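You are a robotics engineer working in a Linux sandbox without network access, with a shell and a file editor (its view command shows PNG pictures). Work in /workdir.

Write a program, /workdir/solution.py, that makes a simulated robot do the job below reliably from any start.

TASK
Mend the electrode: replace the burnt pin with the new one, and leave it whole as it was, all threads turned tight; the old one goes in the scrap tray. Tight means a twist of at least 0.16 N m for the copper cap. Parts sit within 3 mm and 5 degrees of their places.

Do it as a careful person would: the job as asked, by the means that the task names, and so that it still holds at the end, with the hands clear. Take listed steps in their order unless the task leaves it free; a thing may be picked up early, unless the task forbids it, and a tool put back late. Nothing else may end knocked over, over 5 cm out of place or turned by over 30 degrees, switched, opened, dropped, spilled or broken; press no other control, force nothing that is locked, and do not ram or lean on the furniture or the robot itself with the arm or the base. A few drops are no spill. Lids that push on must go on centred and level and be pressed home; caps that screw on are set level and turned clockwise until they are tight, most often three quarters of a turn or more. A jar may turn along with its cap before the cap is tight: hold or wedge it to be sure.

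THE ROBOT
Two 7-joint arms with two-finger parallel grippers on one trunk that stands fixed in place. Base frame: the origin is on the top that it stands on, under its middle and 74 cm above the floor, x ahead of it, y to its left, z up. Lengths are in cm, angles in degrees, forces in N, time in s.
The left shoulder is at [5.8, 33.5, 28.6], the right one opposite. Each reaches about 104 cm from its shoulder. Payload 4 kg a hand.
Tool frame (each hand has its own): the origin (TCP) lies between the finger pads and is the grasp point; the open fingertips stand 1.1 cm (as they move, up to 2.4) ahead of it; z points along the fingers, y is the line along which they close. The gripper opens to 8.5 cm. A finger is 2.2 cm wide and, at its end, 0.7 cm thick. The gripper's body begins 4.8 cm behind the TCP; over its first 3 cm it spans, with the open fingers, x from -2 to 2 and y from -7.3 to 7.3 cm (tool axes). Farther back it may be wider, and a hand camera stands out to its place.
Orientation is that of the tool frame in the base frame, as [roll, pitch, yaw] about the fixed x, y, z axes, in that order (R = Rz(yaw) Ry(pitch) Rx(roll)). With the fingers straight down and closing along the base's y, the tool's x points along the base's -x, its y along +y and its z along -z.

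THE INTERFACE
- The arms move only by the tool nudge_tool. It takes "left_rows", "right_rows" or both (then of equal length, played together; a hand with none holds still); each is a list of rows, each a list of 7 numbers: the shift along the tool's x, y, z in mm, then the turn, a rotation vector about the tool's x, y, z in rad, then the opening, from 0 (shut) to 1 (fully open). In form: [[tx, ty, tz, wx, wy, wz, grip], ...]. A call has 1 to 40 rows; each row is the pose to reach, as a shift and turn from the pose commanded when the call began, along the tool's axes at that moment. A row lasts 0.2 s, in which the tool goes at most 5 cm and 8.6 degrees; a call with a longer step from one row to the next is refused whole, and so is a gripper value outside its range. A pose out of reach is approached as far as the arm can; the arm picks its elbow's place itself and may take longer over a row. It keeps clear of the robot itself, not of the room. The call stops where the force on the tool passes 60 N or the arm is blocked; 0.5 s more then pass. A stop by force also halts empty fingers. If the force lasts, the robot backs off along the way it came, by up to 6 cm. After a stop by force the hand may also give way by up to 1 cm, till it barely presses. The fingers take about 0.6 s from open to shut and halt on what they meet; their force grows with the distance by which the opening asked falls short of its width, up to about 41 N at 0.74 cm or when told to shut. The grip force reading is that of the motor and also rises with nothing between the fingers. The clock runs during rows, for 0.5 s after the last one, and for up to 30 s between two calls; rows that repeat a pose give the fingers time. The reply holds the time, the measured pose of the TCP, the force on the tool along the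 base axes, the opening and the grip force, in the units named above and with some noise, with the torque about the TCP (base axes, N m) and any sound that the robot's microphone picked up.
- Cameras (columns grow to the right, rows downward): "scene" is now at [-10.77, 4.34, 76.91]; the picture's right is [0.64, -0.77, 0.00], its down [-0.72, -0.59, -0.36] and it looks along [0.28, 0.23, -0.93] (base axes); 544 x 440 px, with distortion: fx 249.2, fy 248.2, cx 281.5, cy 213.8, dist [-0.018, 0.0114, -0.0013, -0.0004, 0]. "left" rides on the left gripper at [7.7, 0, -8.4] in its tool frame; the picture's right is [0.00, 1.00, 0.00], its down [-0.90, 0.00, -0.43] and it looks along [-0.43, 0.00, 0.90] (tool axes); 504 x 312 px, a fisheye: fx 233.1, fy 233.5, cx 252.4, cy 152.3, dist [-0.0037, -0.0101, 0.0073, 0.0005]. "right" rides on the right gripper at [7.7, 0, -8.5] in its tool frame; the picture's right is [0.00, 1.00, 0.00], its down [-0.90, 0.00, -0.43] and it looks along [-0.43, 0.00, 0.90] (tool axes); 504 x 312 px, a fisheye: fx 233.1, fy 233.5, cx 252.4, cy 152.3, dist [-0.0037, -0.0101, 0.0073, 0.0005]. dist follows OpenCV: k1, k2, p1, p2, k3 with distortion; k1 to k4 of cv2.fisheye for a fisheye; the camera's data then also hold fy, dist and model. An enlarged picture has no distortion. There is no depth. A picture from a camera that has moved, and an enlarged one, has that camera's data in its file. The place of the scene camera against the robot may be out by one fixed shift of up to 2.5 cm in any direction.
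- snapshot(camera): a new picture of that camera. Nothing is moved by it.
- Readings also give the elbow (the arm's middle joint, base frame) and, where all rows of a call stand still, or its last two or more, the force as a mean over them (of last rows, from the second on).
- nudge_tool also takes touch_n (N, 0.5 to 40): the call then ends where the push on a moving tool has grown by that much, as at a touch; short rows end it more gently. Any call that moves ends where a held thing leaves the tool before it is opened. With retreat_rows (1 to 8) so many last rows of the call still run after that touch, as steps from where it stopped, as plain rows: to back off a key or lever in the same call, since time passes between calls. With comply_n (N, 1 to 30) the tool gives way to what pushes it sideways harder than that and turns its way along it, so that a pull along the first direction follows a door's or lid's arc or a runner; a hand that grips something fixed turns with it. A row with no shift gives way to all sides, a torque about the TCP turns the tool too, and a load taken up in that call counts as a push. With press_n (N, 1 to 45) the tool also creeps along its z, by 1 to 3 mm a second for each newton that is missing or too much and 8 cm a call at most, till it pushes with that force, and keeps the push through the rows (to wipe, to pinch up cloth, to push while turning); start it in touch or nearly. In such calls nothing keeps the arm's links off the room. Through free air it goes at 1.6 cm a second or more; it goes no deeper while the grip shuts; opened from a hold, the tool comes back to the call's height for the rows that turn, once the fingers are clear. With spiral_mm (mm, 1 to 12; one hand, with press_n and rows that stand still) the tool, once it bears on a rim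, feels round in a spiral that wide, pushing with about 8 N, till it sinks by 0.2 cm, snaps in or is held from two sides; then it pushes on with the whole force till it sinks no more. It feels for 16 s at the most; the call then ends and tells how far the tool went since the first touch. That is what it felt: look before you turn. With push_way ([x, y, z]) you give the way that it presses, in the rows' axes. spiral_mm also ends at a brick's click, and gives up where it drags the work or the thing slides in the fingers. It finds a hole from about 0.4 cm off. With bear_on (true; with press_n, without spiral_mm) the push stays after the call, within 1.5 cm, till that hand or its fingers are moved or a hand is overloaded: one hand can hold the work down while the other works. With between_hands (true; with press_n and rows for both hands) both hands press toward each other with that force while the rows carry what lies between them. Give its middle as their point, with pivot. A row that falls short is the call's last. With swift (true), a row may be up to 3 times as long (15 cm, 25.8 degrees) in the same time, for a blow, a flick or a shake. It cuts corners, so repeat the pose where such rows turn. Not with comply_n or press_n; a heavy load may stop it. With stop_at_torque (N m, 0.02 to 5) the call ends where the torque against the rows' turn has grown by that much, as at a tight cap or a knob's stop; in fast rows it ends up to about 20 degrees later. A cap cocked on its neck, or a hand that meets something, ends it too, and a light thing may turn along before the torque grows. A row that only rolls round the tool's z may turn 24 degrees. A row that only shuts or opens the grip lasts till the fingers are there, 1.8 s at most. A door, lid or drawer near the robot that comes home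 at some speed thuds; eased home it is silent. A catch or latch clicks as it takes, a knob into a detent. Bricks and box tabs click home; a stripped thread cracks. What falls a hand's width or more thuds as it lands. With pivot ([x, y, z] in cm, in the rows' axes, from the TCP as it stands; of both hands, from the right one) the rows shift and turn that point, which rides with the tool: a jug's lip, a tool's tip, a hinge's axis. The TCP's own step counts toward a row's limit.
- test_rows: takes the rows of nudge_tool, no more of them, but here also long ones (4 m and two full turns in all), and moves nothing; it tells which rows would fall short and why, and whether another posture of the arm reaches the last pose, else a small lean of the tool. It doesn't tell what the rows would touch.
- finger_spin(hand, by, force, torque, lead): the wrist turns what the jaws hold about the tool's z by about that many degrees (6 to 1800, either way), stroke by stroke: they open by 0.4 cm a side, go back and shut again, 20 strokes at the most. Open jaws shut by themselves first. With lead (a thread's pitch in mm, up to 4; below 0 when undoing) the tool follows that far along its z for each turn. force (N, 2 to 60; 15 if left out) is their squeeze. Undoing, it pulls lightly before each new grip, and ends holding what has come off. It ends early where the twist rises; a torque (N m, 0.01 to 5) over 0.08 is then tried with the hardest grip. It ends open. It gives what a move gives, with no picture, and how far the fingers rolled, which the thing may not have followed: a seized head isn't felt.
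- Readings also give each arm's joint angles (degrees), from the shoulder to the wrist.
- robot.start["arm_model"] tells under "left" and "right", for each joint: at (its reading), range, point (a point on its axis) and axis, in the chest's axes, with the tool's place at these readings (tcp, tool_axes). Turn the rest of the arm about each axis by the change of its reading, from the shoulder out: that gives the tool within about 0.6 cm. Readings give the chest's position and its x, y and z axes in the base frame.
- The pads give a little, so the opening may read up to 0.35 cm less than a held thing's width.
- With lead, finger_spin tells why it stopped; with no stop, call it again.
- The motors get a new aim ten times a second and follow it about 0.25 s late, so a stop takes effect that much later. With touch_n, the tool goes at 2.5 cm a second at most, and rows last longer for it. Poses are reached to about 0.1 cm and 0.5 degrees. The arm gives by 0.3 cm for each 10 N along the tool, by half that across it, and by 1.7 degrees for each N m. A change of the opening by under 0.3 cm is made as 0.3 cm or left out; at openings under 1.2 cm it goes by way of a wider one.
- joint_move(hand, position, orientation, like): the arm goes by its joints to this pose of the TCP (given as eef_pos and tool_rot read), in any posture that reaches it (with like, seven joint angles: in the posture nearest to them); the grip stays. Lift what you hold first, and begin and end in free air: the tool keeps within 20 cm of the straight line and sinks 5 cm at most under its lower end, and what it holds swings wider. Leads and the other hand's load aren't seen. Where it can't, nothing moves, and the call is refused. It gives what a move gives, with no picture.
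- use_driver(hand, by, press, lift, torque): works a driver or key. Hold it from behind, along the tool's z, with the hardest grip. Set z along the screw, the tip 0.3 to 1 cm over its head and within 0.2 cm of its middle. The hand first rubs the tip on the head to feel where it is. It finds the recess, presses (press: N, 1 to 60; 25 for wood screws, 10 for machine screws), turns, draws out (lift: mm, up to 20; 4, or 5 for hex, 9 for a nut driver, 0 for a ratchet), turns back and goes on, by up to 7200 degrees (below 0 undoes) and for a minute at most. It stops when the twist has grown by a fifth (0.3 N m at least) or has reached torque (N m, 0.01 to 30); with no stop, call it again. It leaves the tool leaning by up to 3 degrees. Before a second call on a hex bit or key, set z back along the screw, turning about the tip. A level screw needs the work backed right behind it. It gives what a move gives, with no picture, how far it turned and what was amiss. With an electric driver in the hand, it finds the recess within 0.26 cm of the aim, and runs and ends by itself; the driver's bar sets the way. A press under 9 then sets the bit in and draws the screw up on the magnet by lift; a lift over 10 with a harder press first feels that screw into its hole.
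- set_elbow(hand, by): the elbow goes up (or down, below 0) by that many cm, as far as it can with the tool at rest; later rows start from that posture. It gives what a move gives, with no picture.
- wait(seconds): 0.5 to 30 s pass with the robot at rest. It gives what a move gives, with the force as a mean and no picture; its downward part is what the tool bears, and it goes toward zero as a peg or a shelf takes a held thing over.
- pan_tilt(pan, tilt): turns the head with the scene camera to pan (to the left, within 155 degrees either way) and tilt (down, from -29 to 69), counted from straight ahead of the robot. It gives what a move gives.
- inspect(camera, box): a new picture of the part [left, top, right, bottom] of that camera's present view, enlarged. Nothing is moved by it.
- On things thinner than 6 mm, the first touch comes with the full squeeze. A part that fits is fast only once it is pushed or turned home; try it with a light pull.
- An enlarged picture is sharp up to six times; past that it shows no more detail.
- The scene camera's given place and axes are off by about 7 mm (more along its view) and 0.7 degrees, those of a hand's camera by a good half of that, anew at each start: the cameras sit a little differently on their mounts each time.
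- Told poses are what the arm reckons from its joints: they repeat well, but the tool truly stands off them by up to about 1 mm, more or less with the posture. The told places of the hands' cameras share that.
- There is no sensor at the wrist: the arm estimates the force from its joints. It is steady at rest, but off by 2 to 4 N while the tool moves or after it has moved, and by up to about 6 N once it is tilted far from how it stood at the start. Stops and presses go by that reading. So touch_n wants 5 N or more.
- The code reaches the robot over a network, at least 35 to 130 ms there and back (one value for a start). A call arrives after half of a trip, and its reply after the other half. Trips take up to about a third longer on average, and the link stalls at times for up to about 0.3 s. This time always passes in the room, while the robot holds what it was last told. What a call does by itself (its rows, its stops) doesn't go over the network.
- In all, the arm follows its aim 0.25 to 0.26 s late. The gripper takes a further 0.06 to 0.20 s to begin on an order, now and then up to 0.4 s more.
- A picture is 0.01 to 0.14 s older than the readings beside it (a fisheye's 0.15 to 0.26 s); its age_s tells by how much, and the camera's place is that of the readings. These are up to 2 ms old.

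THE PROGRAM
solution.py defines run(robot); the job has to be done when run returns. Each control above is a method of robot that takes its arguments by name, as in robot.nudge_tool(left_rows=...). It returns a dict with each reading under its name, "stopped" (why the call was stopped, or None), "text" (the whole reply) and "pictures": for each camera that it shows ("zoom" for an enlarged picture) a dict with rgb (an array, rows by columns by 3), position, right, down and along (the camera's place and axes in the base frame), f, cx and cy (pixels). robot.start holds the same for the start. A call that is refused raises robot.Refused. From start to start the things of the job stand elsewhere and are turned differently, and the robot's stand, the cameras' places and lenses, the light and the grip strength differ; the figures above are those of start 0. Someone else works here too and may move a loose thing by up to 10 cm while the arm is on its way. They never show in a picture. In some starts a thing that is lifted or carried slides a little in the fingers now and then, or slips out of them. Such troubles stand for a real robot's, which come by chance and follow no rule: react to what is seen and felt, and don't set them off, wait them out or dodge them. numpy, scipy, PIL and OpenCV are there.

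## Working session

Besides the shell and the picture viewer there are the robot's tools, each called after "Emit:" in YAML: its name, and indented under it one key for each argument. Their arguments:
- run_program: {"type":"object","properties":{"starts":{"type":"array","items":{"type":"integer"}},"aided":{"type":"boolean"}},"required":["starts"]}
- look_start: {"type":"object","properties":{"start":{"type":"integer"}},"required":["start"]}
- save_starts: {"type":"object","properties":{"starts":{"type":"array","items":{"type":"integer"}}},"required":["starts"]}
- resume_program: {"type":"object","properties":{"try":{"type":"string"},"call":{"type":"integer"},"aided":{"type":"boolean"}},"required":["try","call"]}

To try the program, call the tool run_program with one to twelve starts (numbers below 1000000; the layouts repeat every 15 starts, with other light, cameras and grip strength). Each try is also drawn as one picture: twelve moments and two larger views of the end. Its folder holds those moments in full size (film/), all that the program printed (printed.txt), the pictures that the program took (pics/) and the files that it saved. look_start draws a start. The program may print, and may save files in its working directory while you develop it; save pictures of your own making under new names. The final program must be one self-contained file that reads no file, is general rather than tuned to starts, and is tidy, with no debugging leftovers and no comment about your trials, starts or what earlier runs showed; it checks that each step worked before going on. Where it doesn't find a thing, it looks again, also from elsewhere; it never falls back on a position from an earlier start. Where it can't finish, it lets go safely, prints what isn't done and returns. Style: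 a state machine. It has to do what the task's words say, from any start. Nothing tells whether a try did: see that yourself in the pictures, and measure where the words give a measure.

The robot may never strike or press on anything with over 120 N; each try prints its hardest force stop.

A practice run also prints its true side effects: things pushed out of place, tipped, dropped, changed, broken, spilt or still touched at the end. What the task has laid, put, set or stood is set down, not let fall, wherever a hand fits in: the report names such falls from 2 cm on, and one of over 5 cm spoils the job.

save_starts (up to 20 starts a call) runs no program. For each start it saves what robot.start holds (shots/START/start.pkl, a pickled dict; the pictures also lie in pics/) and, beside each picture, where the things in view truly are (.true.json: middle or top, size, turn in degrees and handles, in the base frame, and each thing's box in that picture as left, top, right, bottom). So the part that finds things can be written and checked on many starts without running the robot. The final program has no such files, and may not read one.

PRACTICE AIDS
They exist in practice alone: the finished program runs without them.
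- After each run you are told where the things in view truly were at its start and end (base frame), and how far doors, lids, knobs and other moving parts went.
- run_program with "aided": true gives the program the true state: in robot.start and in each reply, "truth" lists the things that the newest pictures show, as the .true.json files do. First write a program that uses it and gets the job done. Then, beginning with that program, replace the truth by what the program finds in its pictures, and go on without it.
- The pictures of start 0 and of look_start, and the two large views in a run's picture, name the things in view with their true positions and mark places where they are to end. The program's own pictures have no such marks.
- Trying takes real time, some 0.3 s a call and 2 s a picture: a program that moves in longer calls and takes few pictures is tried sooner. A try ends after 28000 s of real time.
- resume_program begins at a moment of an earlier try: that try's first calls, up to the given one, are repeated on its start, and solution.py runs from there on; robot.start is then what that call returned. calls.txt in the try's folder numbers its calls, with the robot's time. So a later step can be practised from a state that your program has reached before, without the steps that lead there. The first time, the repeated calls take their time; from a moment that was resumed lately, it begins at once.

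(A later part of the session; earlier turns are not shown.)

```bash
cd /workdir && sed -n 1,560p solution.py
```

```text
"""Mends the welding electrode: cap off, burnt pin to the scrap tray, new pin in, cap on tight.

Lengths are in cm, angles in degrees.  The parts are found in the hand cameras' pictures: a colour
template gives the rough place, and the part's known outline, fitted to the edges of an enlarged
picture, gives the exact one.  Each camera is first calibrated on the fingers of its own hand.
"""
from collections import Counter, namedtuple
from functools import cache, partial
from itertools import islice, pairwise, product

import cv2
import numpy as np
from scipy.spatial.transform import Rotation

UP = np.array([0.0, 0.0, 1.0])


# ------------------------------------------------------------------------------------- geometry

def wrap(angle):
    return (angle + 180.0) % 360.0 - 180.0


def unit(vectors):
    return vectors / np.maximum(np.linalg.norm(vectors, axis=-1, keepdims=True), 1e-9)


def bearing(vector):
    return np.degrees(np.arctan2(vector[1], vector[0]))


def heading(angle):
    return np.array([np.cos(np.radians(angle)), np.sin(np.radians(angle)), 0.0])


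def turn(vector):
    """The matrix of a rotation vector in degrees."""
    return Rotation.from_rotvec(np.radians(vector)).as_matrix()


def turn_of(matrix):
    return Rotation.from_matrix(matrix).as_rotvec(degrees=True)


def lattice(*axes):
    return np.stack(np.meshgrid(*axes, indexing="ij"), -1).reshape(-1, len(axes)).astype(float)


def span(half, step):
    count = int(round(half / step))
    return np.arange(-count, count + 1) * step


def circle(radius, height, count):
    angle = np.linspace(0.0, 2 * np.pi, count, endpoint=False)
    return np.stack([radius * np.cos(angle), radius * np.sin(angle), np.full(count, height)], 1)


def segment(start, end, count):
    """Points along a line, short of its ends, and the line's direction at each."""
    start, end = np.asarray(start, float), np.asarray(end, float)
    share = np.linspace(0.1, 0.9, count)[:, None]
    return start + share * (end - start), np.tile(unit(end - start), (count, 1))


class Pose:
    """A place p and axes R.  Calling it carries points from its frame into its parent's."""

    def __init__(self, p=(0.0, 0.0, 0.0), R=None):
        self.p = np.array(p, float)
        self.R = np.eye(3) if R is None else np.array(R, float)

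    def __call__(self, points):
        return np.asarray(points, float) @ self.R.T + self.p

    def __matmul__(self, other):
        return Pose(self(other.p), self.R @ other.R)

    def inverse(self):
        return Pose(-self.R.T @ self.p, self.R.T)

    def shifted(self, shift):
        return Pose(self.p + shift, self.R)

    def at_height(self, z):
        return Pose([self.p[0], self.p[1], z], self.R)

    def rolled(self, angle):
        return Pose(self.p, self.R @ turn(UP * angle))

    @property
    def axis(self):
        return self.R[:, 2]

    @property
    def yaw(self):
        return bearing(self.R[:, 0])

    @property
    def tilt(self):
        return np.degrees(np.arccos(np.clip(self.R[2, 2], -1.0, 1.0)))


def tool_axes(azimuth, lean=0.0):
    """Fingers down, the camera's side toward the azimuth, the tips leaning that way by lean."""
    return turn(UP * azimuth) @ turn([0.0, -lean, 0.0]) @ np.diag([1.0, -1.0, -1.0])


def azimuth_of(pose):
    return bearing(pose.R[:, 1]) + 90.0


def lean_of(pose):
    return np.degrees(np.arctan2(pose.R[2, 0], -pose.R[2, 2]))


# --------------------------------------------------------------------------------------- shapes

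class Turned:
    """A turned part about its z axis, with an optional hexagon at its foot and a hole in its top.

    profile: (z, radius, crisp) from the foot up; crisp marks the rings that show as an edge.
    """

    def __init__(self, profile, hexagon=None, hole=None):
        self.profile, self.hexagon, self.hole = profile, hexagon, hole
        self.z, self.radius = np.array(profile, float).T[:2]
        self.length = self.z[-1]
        self.cloud = np.vstack([circle(r, z, 24) for z, r, _ in profile])
        if hexagon:
            self.corners = circle(hexagon[0] / np.cos(np.pi / 6), 0.0, 6)
            self.cloud = np.vstack([self.cloud, self.corners, self.corners + UP * hexagon[1]])

    def holds(self, points, margin=0.02):
        z, across = points[..., 2], points[..., :2]
        radius = np.interp(z, self.z, self.radius, left=0.0, right=0.0)
        inside = np.linalg.norm(across, axis=-1) < radius - margin
        if self.hexagon:
            half, height = self.hexagon
            flats = np.abs(across @ circle(1.0, 0.0, 12)[1:6:2, :2].T).max(-1)
            inside |= (flats < half - margin) & (z > 0.0) & (z < height)
        return inside

    def faces(self, band, points, eye):
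        """Whether the band that begins at that ring faces the eye, at these points of it."""
        rise, flare = np.diff(self.z)[band], np.diff(self.radius)[band]
        return ((unit(points * [1, 1, 0]) * rise - UP * flare) * (eye - points)).sum(1) > 0

    def edges(self, eye):
        """Points of all creases and outlines for an eye at that place, with their directions."""
        pieces = []
        for index, (z, r, crisp) in enumerate(self.profile):
            points = circle(r, z, 48 if r > 0.9 else 32 if r > 0.3 else 8)
            if not crisp:
                below, above = self.faces(index - 1, points, eye), self.faces(index, points, eye)
                points = points[below != above]
            pieces.append((points, unit(np.cross(UP, points))))
        for z in (self.length,) if self.hole else ():
            points = circle(self.hole, z, 32)
            pieces.append((points, unit(np.cross(UP, points))))
        for (z0, r0, _), (z1, r1, _) in zip(self.profile, self.profile[1:]):
            if z1 - z0 < 0.3 or (self.hexagon and z0 < self.hexagon[1]):
                continue
            cosine = (r0 - (eye[2] - z0) * (r0 - r1) / (z1 - z0)) / max(np.hypot(*eye[:2]), 1e-6)
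            for side in (-1, 1) if abs(cosine) < 1 else ():
                out = heading(bearing(eye) + side * np.degrees(np.arccos(cosine)))
                count = 2 + int(4 * (z1 - z0))
                pieces.append(segment(out * r0 + UP * z0, out * r1 + UP * z1, count))
        if self.hexagon:
            up = UP * self.hexagon[1]
            for a, b in zip(self.corners, np.roll(self.corners, 1, 0)):
                pieces += [segment(a, b, 10), segment(a, a + up, 8)]
                for end, other in ((a, b), (b, a)):
                    pieces.append(segment(end + up, 0.7 * end + 0.3 * other + up, 3))
        return tuple(np.vstack(part) for part in zip(*pieces))


class Wires:
    """A shape that is known by some straight edges alone."""

    def __init__(self, lines):
        self.lines = tuple(np.vstack(part) for part in zip(*(segment(*line) for line in lines)))

    def holds(self, points):
        return np.zeros(points.shape[:-1], bool)

    def edges(self, eye):
        return self.lines


def fingertip(width):
    """How far the fingertips stand ahead of the TCP at that opening."""
    return 2.4 - 1.3 * (width / 8.5) ** 2


def hand_boxes(width):
    """Boxes (low corner, high corner) that hold the +y half of the hand, in the tool frame."""
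    tip, gap = fingertip(width), width / 2
    return np.array([[[-1.1, gap, tip - 1.0], [1.1, gap + 0.75, tip]],
                     [[-1.1, gap, tip - 3.75], [1.1, gap + 1.6, tip - 1.0]],
                     [[-2.0, gap + 0.3, -5.0], [2.0, gap + 2.4, tip - 3.75]],
                     [[-2.0, 0.0, -9.0], [2.0, 6.2 + width / 8, -5.0]],
                     [[-5.5, 0.0, -17.0], [4.0, 4.0, -8.5]],
                     [[6.3, 0.0, -11.5], [10.0, 1.5, -7.8]],
                     [[4.0, 0.0, -17.0], [7.7, 5.0, -14.0]],
                     [[-4.5, 0.0, -30.0], [4.5, 4.5, -17.0]]])


def box_points(box, step):
    return lattice(*(np.linspace(a, b, int(np.ceil((b - a) / step)) + 1) for a, b in box.T))


@cache
def hand_points(width, shut=None):
    """Points that fill the hand at that opening, and the room that its fingers sweep to shut."""
    boxes = hand_boxes(width)
    boxes[0, 0, 1] = (shut or width) / 2
    half = np.vstack([box_points(box, step) for box, step
                      in zip(boxes, (0.4, 0.8, 1.2, 2.0, 2.5, 1.5, 2.5, 3.5))])
    return np.vstack([half, half * [1, -1, 1]])


CAP = Turned([(0.0, 1.45, 0), (2.4, 1.48, 0), (2.89, 1.48, 1), (3.5, 1.195, 1)],
             hexagon=(1.5, 2.4), hole=0.523)
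PIN = Turned([(0.0, 0.55, 1), (0.15, 0.7, 1), (2.6, 0.7, 1), (2.7, 0.6, 0), (2.7, 0.478, 1),
              (4.7, 0.478, 0), (5.15, 0.373, 0), (5.6, 0.12, 1)])
BODY = Turned([(2.2, 1.69, 1), (6.7, 1.685, 1), (6.7, 1.04, 0), (7.97, 1.04, 1)], hole=0.81)
WHOLE = Turned([(2.2, 1.69, 1), (6.7, 1.685, 1), (6.7, 1.48, 0), (9.59, 1.48, 1), (10.2, 1.195, 1),
                (10.2, 0.5, 1), (11.0, 0.478, 0), (11.45, 0.373, 0), (11.9, 0.12, 1)])
OPEN_PADS = Wires([((x0, side * y0, z0), (x1, side * y1, z1), count) for side in (1, -1)
                   for (x0, y0, z0), (x1, y1, z1), count in (
                       ((1.1, 4.403, 0.7), (1.1, 4.403, -2.583), 20),
                       ((1.1, 4.905, 0.7), (1.1, 4.905, -2.583), 20),
                       ((1.1, 4.4, -2.583), (1.1, 4.86, -2.583), 6),
                       ((0.706, 4.4, -2.583), (0.706, 4.75, -2.583), 6),
                       ((0.5, 4.25, 1.161), (-0.5, 4.25, 1.161), 6),
                       ((-1.094, 4.25, 0.5), (-1.094, 4.25, -2.583), 10),
                       ((0.95, 4.3, 1.04), (0.95, 4.85, 1.04), 6))])


# ------------------------------------------------------------------------------------- pictures

REACHES = (6, 4, 3, 2, 2)


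def sample(image, pixels):
    """The image at these pixels (..., 2), interpolated; zero outside it."""
    flat = pixels.reshape(-1, 2).astype(np.float32)
    grid = np.vstack([flat, np.zeros((-len(flat) % 1024, 2), np.float32)]).reshape(-1, 1024, 2)
    values = cv2.remap(image, grid, None, cv2.INTER_LINEAR).reshape(-1, *image.shape[2:])
    return values[:len(flat)].reshape(*pixels.shape[:-1], *image.shape[2:])


def grown(mask, pixels):
    return cv2.dilate(mask.astype(np.uint8), np.ones((2 * pixels + 1,) * 2, np.uint8)) > 0


class View:
    """A hand camera's picture, with the pose of the camera and of the hand that carries it."""

    def __init__(self, picture, tool, mount, width):
        self.picture, self.tool, self.width = picture, tool, width
        self.camera = tool @ mount
        self.rgb = cv2.GaussianBlur(np.asarray(picture["rgb"], np.float32), (0, 0), 0.8)
        self.size = np.array(self.rgb.shape[1::-1])
        hue, strength, self.light = cv2.split(cv2.cvtColor(self.rgb / 255, cv2.COLOR_RGB2HSV))
        lit = self.light > 0.07
        self.red = lit & (strength > 0.42) & (np.abs(wrap(hue + 2)) < 11)
        self.green = lit & (strength > 0.15) & (hue > 85) & (hue < 178)
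        fringe = grown(self.red, 2) & grown(self.green, 2)
        self.copper = lit & (strength > 0.3) & (hue > 10) & (hue < 41) & ~fringe

    def bend(self, angle):
        return np.polyval([*self.picture["dist"][::-1], 1.0], np.minimum(angle, 1.3) ** 2)

    def project(self, points):
        lens = self.picture
        local = self.camera.inverse()(points)
        if lens.get("model") == "fisheye":
            angle = np.arctan2(np.linalg.norm(local[..., :2], axis=-1), local[..., 2])
            plane = unit(local[..., :2]) * (angle * self.bend(angle))[..., None]
        else:
            plane = local[..., :2] / np.maximum(local[..., 2:], 0.1)
        return plane * [lens["f"], lens.get("fy", lens["f"])] + [lens["cx"], lens["cy"]]

    def ray(self, pixel):
        """The direction in which a pixel of a fisheye picture looks."""
        lens = self.picture
        plane = (np.array(pixel) - [lens["cx"], lens["cy"]]) / [lens["f"], lens["fy"]]
        angle = bent = np.linalg.norm(plane)
        for _ in range(3):
            angle = bent / self.bend(angle)
        return self.camera.R @ np.append(unit(plane) * np.sin(angle), np.cos(angle))

    def along(self, ray, height):
        """Where a ray from the camera comes down to that height."""
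        return self.camera.p + ray * (height - self.camera.p[2]) / min(ray[2], -0.1)

    def read(self, image, points):
        return sample(image.astype(np.float32), self.project(points))

    def shadow(self, clouds):
        """The pixels that these convex clouds of points cover."""
        mask = np.zeros(self.rgb.shape[:2], np.uint8)
        for cloud in clouds:
            hull = cv2.convexHull(self.project(cloud).round().astype(np.int32))
            cv2.fillConvexPoly(mask, hull, 1)
        return grown(mask, 1)

    def hand_shadow(self):
        halves = [box_points(box, 1.5) for box in hand_boxes(self.width)[:4]]
        return self.shadow(self.tool(half * [1, side, 1]) for half in halves for side in (1, -1))

    def blobs(self, mask, height):
        """The ray to each patch of the mask, and its area in cm2 if it lies at that height."""
        mask = cv2.morphologyEx(mask.astype(np.uint8), cv2.MORPH_OPEN, np.ones((2, 2), np.uint8))
        _, _, stats, centres = cv2.connectedComponentsWithStats(mask)
        rays = [self.ray(centre) for centre in centres[1:]]
        return [(ray, pixels * self.pixel_size(self.along(ray, height)) ** 2)
                for ray, pixels in zip(rays, stats[1:, cv2.CC_STAT_AREA]) if pixels >= 8]

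    def frames(self, pixels, border=3):
        return ((pixels > border) & (pixels < self.size - border)).all(-1)

    def pixel_size(self, point):
        return np.linalg.norm(point - self.camera.p) / self.picture["f"]

    def behind_fingers(self, points):
        local = self.tool.inverse()(points)
        local[..., 1] = np.abs(local[..., 1])
        boxes = hand_boxes(self.width)[:3]
        return ((local[..., None, :] > boxes[:, 0] + [0.0, 0.03, 0.0])
                & (local[..., None, :] < boxes[:, 1])).all(-1).any(-1)

    def grain(self, blur):
        """The strength (up to 1) and doubled direction of the picture's edges."""
        dx, dy = (cv2.Sobel(self.rgb, cv2.CV_32F, *order) / 8 for order in ((1, 0), (0, 1)))
        xx, yy, xy = (dx * dx).sum(2), (dy * dy).sum(2), (dx * dy).sum(2)
        field = np.dstack([xx - yy, 2 * xy]) / (xx + yy + 25.0)[..., None]
        return cv2.GaussianBlur(field, (0, 0), blur)


class Outline:
    """The edges of a shape that one view should show, for a supposed pose."""

    def __init__(self, view, shape, pose, hiding=()):
        self.view = view
        eye = pose.inverse()(view.camera.p)
        points, ways = shape.edges(eye)
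        depths = np.r_[0.04:3.0:0.06, 3.0:10.0:0.2]
        rays = points[:, None] + unit(eye - points)[:, None] * depths[:, None]
        hidden = shape.holds(rays)
        if isinstance(shape, Turned):
            hidden |= view.behind_fingers(pose(rays))
        for other, place in hiding:
            hidden |= other.holds((place.inverse() @ pose)(rays))
        seen = ~hidden.any(1) & view.frames(view.project(pose(points)))
        self.points = points[seen]
        self.pixels = view.project(pose(self.points))
        self.ways = unit(view.project(pose(self.points + 0.01 * ways[seen])) - self.pixels)
        self.normals = self.ways[:, ::-1] * [1, -1]

    def agreement(self, grain, pose, shifts):
        """How well the picture's edges follow the outline, for each shift of the pose."""
        x, y = self.normals.T
        found = sample(grain, self.view.project(pose(self.points) + shifts[:, None]))
        return (found * np.stack([x * x - y * y, 2 * x * y], 1)).sum((1, 2)) / max(len(x), 30)

    def match(self, reach):
        """For each point, the pixels from it to the best edge nearby and that edge's weight."""
        steps = np.arange(-reach - 2, reach + 3)
        across = self.pixels[:, None] + self.normals[:, None] * steps[:, None]
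        along = self.ways[:, None]
        colours = sum(sample(self.view.rgb, across + along * k) for k in (-2, 0, 2)) / 3
        slope = np.linalg.norm(colours[:, 2:] - colours[:, :-2], axis=2) / 2
        before, here, after = slope[:, :-2], slope[:, 1:-1], slope[:, 2:]
        weight = here ** 2 / (here ** 2 + 9.0) * ((here > before) & (here >= after))
        offset = steps[2:-2] + 0.5 * (after - before) / np.maximum(2 * here - before - after, 1e-6)
        best = np.argmax(weight * np.exp(-(steps[2:-2] / (reach + 1.0)) ** 2), axis=1)
        rows = np.arange(len(best))
        return np.clip(offset[rows, best], -reach, reach), weight[rows, best]


def nudged(pose, change, axes):
    return Pose(pose.p + axes @ change[:3], turn(axes @ change[3:]) @ pose.R)


def refine(views, shape, start, spread, axes=np.eye(3), hiding=(), reaches=REACHES):
    """Fits a pose to the views' edges and tells what share of the outline they bear out.

    spread: how far the pose may be off, in shift and turn along the given axes (0 holds it).
    """
    spread, change, share = np.array(spread, float), np.zeros(6), 0.0
    for reach in reaches:
        pose = nudged(start, change, axes)
        slopes, errors, weights = [], [], []
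        for view in views:
            outline = Outline(view, shape, pose, hiding)
            if len(outline.points) < 10:
                continue
            moved = np.stack([view.project(nudged(start, change + step, axes)(outline.points))
                              for step in np.diag(spread * 1e-3)], 1)
            drift = moved - outline.pixels[:, None]
            slopes.append((drift * outline.normals[:, None]).sum(2) * 1e3)
            error, weight = outline.match(reach)
            errors.append(error)
            weights.append(weight)
        if not slopes:
            return start, 0.0
        slope, error, weight = (np.concatenate(part) for part in (slopes, errors, weights))
        step, so_far = np.zeros(6), change / np.maximum(spread, 1e-9)
        for _ in range(4):
            trust = weight / (1 + ((error - slope @ step) / (0.3 * reach)) ** 2) / 4
            step = np.linalg.solve(slope.T @ (slope * trust[:, None]) + np.eye(6),
                                   slope.T @ (trust * error) - so_far)
        change = change + step * spread
        share = float((weight * (np.abs(error - slope @ step) < 1.2)).sum() / max(len(error), 40))
    return nudged(start, change, axes), share


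def fit(views, shape, starts, shifts, spread, axes=np.eye(3), hiding=(), blur=2.0, tries=4):
    """Tries each starting pose at each shift, refines the likeliest and returns the best."""
    grains = [view.grain(blur) for view in views]
    scores = np.array([sum(Outline(view, shape, start, hiding).agreement(grain, start, shifts)
                           for view, grain in zip(views, grains)) for start in starts])
    results, reaches = [], (14, 10) * (blur > 4) + REACHES
    for _ in range(tries):
        which, where = np.unravel_index(np.argmax(scores), scores.shape)
        start = starts[which].shifted(shifts[where])
        results.append(refine(views, shape, start, spread, axes, hiding, reaches))
        near = np.linalg.norm(shifts - shifts[where], axis=1) < 0.12
        scores[max(0, which - 1):which + 2, near] = -9
    return max(results, key=lambda result: result[1])


# ---------------------------------------------------------------------------------------- bench

PLATE, PLATE_TOP = np.array([4.0, 6.0]), 2.2
TRAY, TRAY_FLOOR, TRAY_TOP = np.array([5.0, 6.5]), 0.4, 2.8
NECK_TOP, PIN_SEAT, PIN_TOP, STAND_TOP = 7.97, 6.3, 11.9, 1.6
CAP_SEAT, THREAD_START, PITCH = 6.7, 7.15, 0.15
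GOOD_FIT = 0.5
ARM_BASES = {"left": np.array([5.8, 33.5, 0.0]), "right": np.array([5.8, -33.5, 0.0])}


class Block:
    """An upright obstacle: a rectangle of these half sides, grown by a radius, up to a height."""

    def __init__(self, pose, half, radius, top):
        self.local, self.half, self.radius, self.top = pose.inverse(), np.array(half), radius, top

    def beside(self, points):
        over = np.abs(self.local(points)[..., :2]) - self.half
        return apart(over[..., 0], over[..., 1]) - self.radius

    def distance(self, points):
        return apart(self.beside(points), points[..., 2] - self.top)


def apart(one, other):
    """The signed distance from a thing, given how far beyond two square faces of it a point is."""
    return (np.hypot(np.maximum(one, 0), np.maximum(other, 0))
            + np.minimum(np.maximum(one, other), 0))


ROBOT_BLOCKS = [*(Block(Pose(base), (0, 0), 4.9, 36.0) for base in ARM_BASES.values()),
                Block(Pose(), (0, 0), 4.9, 7.0), Block(Pose(), (7.5, 3.0), 0.0, 12.0),
                Block(Pose([-2.0, 0.0, 0.0]), (0, 0), 3.0, 80.0),
                Block(Pose([-54.0, 0.0, 0.0]), (50, 99), 0.0, 30.0)]


class Part:
    """A loose part and what is known of its place.

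    Each kind gives: width, between the jaws; heart and area, the middle (from its foot) and the
    size of its copper colour; hold_upright and hold_lying, how far from its foot the fingertips
    take it; seat, its foot's height in the electrode; symmetry, the turn after which it repeats;
    rests, the tilts at which it can be let go, with a cost for the work that is then left.
    """

    def __init__(self, name):
        self.name, self.pose, self.lost_at = name, None, None

    def cloud(self):
        return self.pose(self.shape.cloud)

    def middle(self):
        return self.pose(UP * self.shape.length / 2)

    def block(self):
        pose = Pose(self.middle(), turn(UP * bearing(self.pose.axis)))
        reach = np.abs(pose.inverse()(self.cloud())[:, :2]).max(0)
        return Block(pose, reach - reach.min(), reach.min(), self.cloud()[:, 2].max())

    def spread(self, pose):
        """How far such a resting pose may be off."""
        spin = 3.0 if self.shape.hexagon else 0.0
        if pose.p[2] > PIN_SEAT - 0.5 and pose.tilt < 10:
            return [0.2, 0.2, 0.4, 2.0, 2.0, spin]
        if not 1 < pose.tilt < 179:
            return [0.5, 0.5, 0.0, 0.0, 0.0, spin]
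        if abs(pose.tilt - 90) < 2:
            return [0.5, 0.5, 0.05, 2.0, 2.0, 5.0]
        return [0.5, 0.5, 0.3, 8.0, 8.0, 8.0]

    def spins(self):
        return [turn(UP * yaw) for yaw in range(0, 60 if self.shape.hexagon else 1, 5)]

    def stances(self):
        """The ways it can rest (standing, lying, propped), as turns and their coarseness."""
        yield self.spins(), 2.5
        yield [turn(UP * yaw) @ turn([90.0, 0.0, 0.0]) for yaw in range(0, 360, 4)], 2.5
        if self.shape.hexagon:
            yield [spin @ turn([180.0, 0.0, 0.0]) for spin in self.spins()], 2.5
        yield [turn(UP * yaw) @ turn([tilt, 0.0, 0.0]) for tilt in range(15, 180, 15) if tilt != 90
               for yaw in range(0, 360, 12)], 5.0

    def perches(self):
        """The ways it can sit on the electrode (level, cocked), as turns, shifts and coarseness."""
        across = span(0.18, 0.06)
        yield self.spins(), lattice(across, across, np.arange(-0.12, 2.2, 0.06)), 2.0
        cocked = [turn(UP * yaw) @ turn([tilt, 0.0, 0.0]) @ spin for spin in self.spins()[::6]
                  for tilt in range(12, 50, 9) for yaw in range(0, 360, 15)]
        yield cocked, lattice(span(0.6, 0.2), span(0.6, 0.2), np.arange(0.8, 4.0, 0.2)), 5.0

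    def resting(self, R, view, ray, top):
        """Its pose when so turned on a top of that height, with its copper along the view's ray."""
        heart = R @ (UP * self.heart)
        return Pose(view.along(ray, top + heart[2] - (self.shape.cloud @ R[2]).min()) - heart, R)


class Cap(Part):
    shape, width, heart, area, seat, symmetry = CAP, 3.0, 1.75, 12.0, CAP_SEAT, 60
    hold_upright, hold_lying = 0.6, 1.9
    rests = {0: 0.0, 20: 1.5, -20: 1.5, 90: 8.0, -90: 8.0, 120: 8.5, -120: 8.5}

    def looks_right(self, view, pose):
        return view.read(view.copper, pose(circle(1.3, 2.0, 24))).mean() > 0.5

    def in_fingers(self, view, start):
        """Its pose between the jaws, where it may have slid down or else have turned."""
        axes = turn(UP * azimuth_of(view.tool))
        shifts = lattice(span(0.3, 0.05), [0.0], np.arange(-2.6, 0.4, 0.04)) @ axes.T
        pose, share = fit([view], CAP, [start], shifts, [0.2, 0.02, 0.5, 0.3, 0.4, 0.5], axes)
        if share < GOOD_FIT:
            turns = [turn(axes[:, 1] * by) @ start.rolled(spin).R
                     for spin in (0, 15, 30, 45) for by in range(-24, 25, 4)]
            starts = [Pose(start(UP * self.heart) - R @ (UP * self.heart), R) for R in turns]
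            shifts = lattice(span(0.6, 0.08), [0.0], np.arange(-2.0, 0.4, 0.08)) @ axes.T
            loose, better = fit([view], CAP, starts, shifts, [0.2, 0.02, 0.5, 2.0, 2.0, 2.0], axes)
            if better > share + 0.15:
                pose, share = loose, better
        return pose if share > GOOD_FIT - 0.15 else start


class Pin(Part):
    shape, width, heart, area, seat, symmetry = PIN, 0.95, 1.35, 2.0, PIN_SEAT, 20
    hold_upright, hold_lying = 2.9, 3.8
    rests = {0: 0.0, 90: 8.0, -90: 8.0}
```

Emit:
run_program:
  starts: [100,101,102,103,104,105]

```text
start 100: the program ran to its end; ended at 363 s after 256 calls; force stops 0; side effects: none; picture: runs/039_start100/film.png
truly, at the start (base frame, cm): pin middle [24.2, 19.8, 2.8], turned -9.0 degrees; copper cap middle [19.5, 23.0, 8.5], turned 90.0 degrees; burnt pin middle [19.5, 23.0, 9.1], turned 90.0 degrees; scrap top [20.5, 7.0, 0.4], turned 90.0 degrees; scrap tray middle [20.5, 7.0, 1.4], turned 90.0 degrees; pin stand middle [21.5, 38.0, 0.8], turned 90.0 degrees
truly, at the end (base frame, cm): pin middle [19.5, 23.0, 9.1], turned -29.0 degrees; copper cap middle [19.5, 23.0, 8.5], turned 30.0 degrees; burnt pin middle [20.7, 6.2, 1.1], turned 11.0 degrees; scrap top [20.5, 7.0, 0.4], turned 90.0 degrees; scrap tray middle [20.5, 7.0, 1.4], turned 90.0 degrees; pin stand middle [21.5, 38.0, 0.8], turned 90.0 degrees; electrode leaflet middle [-12.2, 28.2, 13.3], turned 84.0 degrees
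Done: the new pin is in, the cap is tight and the burnt pin lies in the scrap tray.

start 101: the program ran to its end; ended at 375 s after 257 calls; force stops 0; side effects: none; picture: runs/039_start101/film.png
truly, at the start (base frame, cm): pin middle [19.5, 14.0, 2.8], turned 67.0 degrees; copper cap middle [14.5, 8.0, 8.5], turned 90.0 degrees; burnt pin middle [14.5, 8.0, 9.1], turned 90.0 degrees; scrap top [15.5, -8.0, 0.4], turned 90.0 degrees; scrap tray middle [15.5, -8.0, 1.4], turned 90.0 degrees
truly, at the end (base frame, cm): pin middle [14.5, 8.0, 9.1], turned 87.0 degrees; copper cap middle [14.5, 8.0, 8.5], turned 90.0 degrees; burnt pin middle [16.3, -8.5, 1.1], turned 51.0 degrees; scrap top [15.5, -8.0, 0.4], turned 90.0 degrees; scrap tray middle [15.5, -8.0, 1.4], turned 90.0 degrees; pin stand middle [16.5, 23.0, 0.8], turned 90.0 degrees
Done: the new pin is in, the cap is tight and the burnt pin lies in the scrap tray.

start 102: the program ran to its end; ended at 384 s after 257 calls; force stops 0; side effects: none; picture: runs/039_start102/film.png
truly, at the start (base frame, cm): pin middle [23.1, 13.6, 2.8], turned 136.0 degrees; copper cap middle [14.5, 18.0, 8.5], turned 90.0 degrees; burnt pin middle [14.5, 18.0, 9.1], turned 90.0 degrees; scrap top [15.5, 2.0, 0.4], turned 90.0 degrees; scrap tray middle [15.5, 2.0, 1.4], turned 90.0 degrees; pin stand middle [16.5, 33.0, 0.8], turned 90.0 degrees
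truly, at the end (base frame, cm): pin middle [14.5, 18.0, 9.1], turned 136.0 degrees; copper cap middle [14.5, 18.0, 8.5], turned 29.0 degrees; burnt pin middle [16.0, 1.1, 1.1], turned 32.0 degrees; scrap top [15.5, 2.0, 0.4], turned 90.0 degrees; scrap tray middle [15.5, 2.0, 1.4], turned 90.0 degrees; pin stand middle [16.5, 33.0, 0.8], turned 90.0 degrees; electrode leaflet middle [-12.5, 27.0, 13.3], turned 90.0 degrees
truly, parts that move: sample box lid flap turns from 90 (shut) to 0 (open) degrees: 0 at the start, 0 to 0 on the way, 0 at the end
Done: the new pin is in, the cap is tight and the burnt pin lies in the scrap tray.

start 103: the program ran to its end; ended at 385 s after 265 calls; force stops 0; side effects: none; picture: runs/039_start103/film.png
truly, at the start (base frame, cm): pin middle [2.7, 10.7, 2.8], turned -106.0 degrees; copper cap middle [14.5, -2.0, 8.5], turned 90.0 degrees; burnt pin middle [14.5, -2.0, 9.1], turned 90.0 degrees; scrap top [15.5, -18.0, 0.4], turned 90.0 degrees; pin stand middle [16.5, 13.0, 0.8], turned 90.0 degrees
truly, at the end (base frame, cm): pin middle [14.5, -2.0, 9.1], turned -146.0 degrees; copper cap middle [14.5, -2.0, 8.5], turned 90.0 degrees; burnt pin middle [15.5, -16.8, 1.1], turned 11.0 degrees; scrap top [15.5, -18.0, 0.4], turned 90.0 degrees; scrap tray middle [15.5, -18.0, 1.4], turned 90.0 degrees; welded offcut middle [19.5, -66.0, 1.1], turned 96.0 degrees; red puck middle [11.5, -66.0, 1.0], turned 90.0 degrees; pin stand middle [16.5, 13.0, 0.8], turned 90.0 degrees; sample box right lid wing middle [19.8, -80.9, 0.2], turned to 0.0 degrees (shut 90.0, open 0.0); sample box lid flap middle [10.5, -74.3, 0.2], turned to 0.0 degrees (shut 90.0, open 0.0); sample box lid middle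 [10.5, -81.1, 0.2], turned to -0.0 degrees (shut 90.0, open 0.0); sample box right back ear middle [20.7, -88.5, 0.2], turned to 0.0 degrees (shut 90.0, open 0.0); electrode leaflet middle [-20.5, 3.2, 13.3], turned 101.0 degrees
truly, parts that move: sample box right lid wing turns from 90 (shut) to 0 (open) degrees: 0 at the start, 0 to 0 on the way, 0 at the end; sample box lid flap turns from 90 (shut) to 0 (open) degrees: 0 at the start, 0 to 0 on the way, 0 at the end; sample box lid turns from 90 (shut) to 0 (open) degrees: -0 at the start, -0 to -0 on the way, -0 at the end; sample box right back ear turns from 90 (shut) to 0 (open) degrees: 0 at the start, 0 to 0 on the way, 0 at the end
Done: the new pin is in, the cap is tight and the burnt pin lies in the scrap tray.

start 104: the program ran to its end; ended at 384 s after 265 calls; force stops 0; side effects: none; picture: runs/039_start104/film.png
truly, at the start (base frame, cm): pin middle [23.7, 1.1, 2.8], turned 21.0 degrees; copper cap middle [14.5, 3.0, 8.5], turned 90.0 degrees; burnt pin middle [14.5, 3.0, 9.1], turned 90.0 degrees; scrap top [15.5, -13.0, 0.4], turned 90.0 degrees; pin stand middle [16.5, 18.0, 0.8], turned 90.0 degrees
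truly, at the end (base frame, cm): pin middle [14.5, 3.0, 9.1], turned 20.0 degrees; copper cap middle [14.5, 3.0, 8.5], turned 90.0 degrees; burnt pin middle [15.4, -11.5, 1.1], turned 10.0 degrees; scrap top [15.5, -13.0, 0.4], turned 90.0 degrees; scrap tray middle [15.5, -13.0, 1.4], turned 90.0 degrees; welded offcut middle [19.5, -61.0, 1.1], turned 96.0 degrees; red puck middle [11.5, -61.0, 1.0], turned 90.0 degrees; sample box right lid wing middle [19.8, -75.9, 0.2], turned to 0.0 degrees (shut 90.0, open 0.0); pin stand middle [16.5, 18.0, 0.8], turned 90.0 degrees; electrode leaflet middle [-19.0, -1.5, 13.3], turned 94.0 degrees; sample box lid flap middle [10.5, -69.3, 0.2], turned to 0.0 degrees (shut 90.0, open 0.0); sample box right back ear middle [20.7, -83.5, 0.2], turned to 0.0 degrees (shut 90.0, open 0.0); sample box lid middle [10.5, -76.1, 0.2], turned to -0.0 degrees (shut 90.0, open 0.0); sample box back wall middle [10.5, -83.4, 0.2], turned to -0.0 degrees (shut 90.0, open 0.0)
truly, parts that move: sample box lid flap turns from 90 (shut) to 0 (open) degrees: 0 at the start, 0 to 0 on the way, 0 at the end; sample box lid turns from 90 (shut) to 0 (open) degrees: -0 at the start, -0 to -0 on the way, -0 at the end; sample box right lid wing turns from 90 (shut) to 0 (open) degrees: 0 at the start, 0 to 0 on the way, 0 at the end; sample box right back ear turns from 90 (shut) to 0 (open) degrees: 0 at the start, 0 to 0 on the way, 0 at the end; sample box back wall turns from 90 (shut) to 0 (open) degrees: -0 at the start, -0 to -0 on the way, -0 at the end
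Done: the new pin is in, the cap is tight and the burnt pin lies in the scrap tray.

start 105: the program ran to its end; ended at 374 s after 258 calls; force stops 0; side effects: none; picture: runs/039_start105/film.png
truly, at the start (base frame, cm): pin middle [14.7, 25.6, 2.8], turned -63.0 degrees; copper cap middle [19.5, 23.0, 8.5], turned 90.0 degrees; burnt pin middle [19.5, 23.0, 9.1], turned 90.0 degrees; scrap top [20.5, 7.0, 0.4], turned 90.0 degrees; scrap tray middle [20.5, 7.0, 1.4], turned 90.0 degrees; pin stand middle [21.5, 38.0, 0.8], turned 90.0 degrees
truly, at the end (base frame, cm): pin middle [19.5, 23.0, 9.1], turned -14.0 degrees; copper cap middle [19.5, 23.0, 8.5], turned 30.0 degrees; burnt pin middle [20.6, 5.8, 1.1], turned 11.0 degrees; scrap top [20.5, 7.0, 0.4], turned 90.0 degrees; scrap tray middle [20.5, 7.0, 1.4], turned 90.0 degrees; pin stand middle [21.5, 38.0, 0.8], turned 90.0 degrees; electrode leaflet middle [-10.2, 28.2, 13.3], turned 89.0 degrees
truly, parts that move: sample box lid flap turns from 90 (shut) to 0 (open) degrees: 0 at the start, 0 to 0 on the way, 0 at the end
Done: the new pin is in, the cap is tight and the burnt pin lies in the scrap tray.
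```

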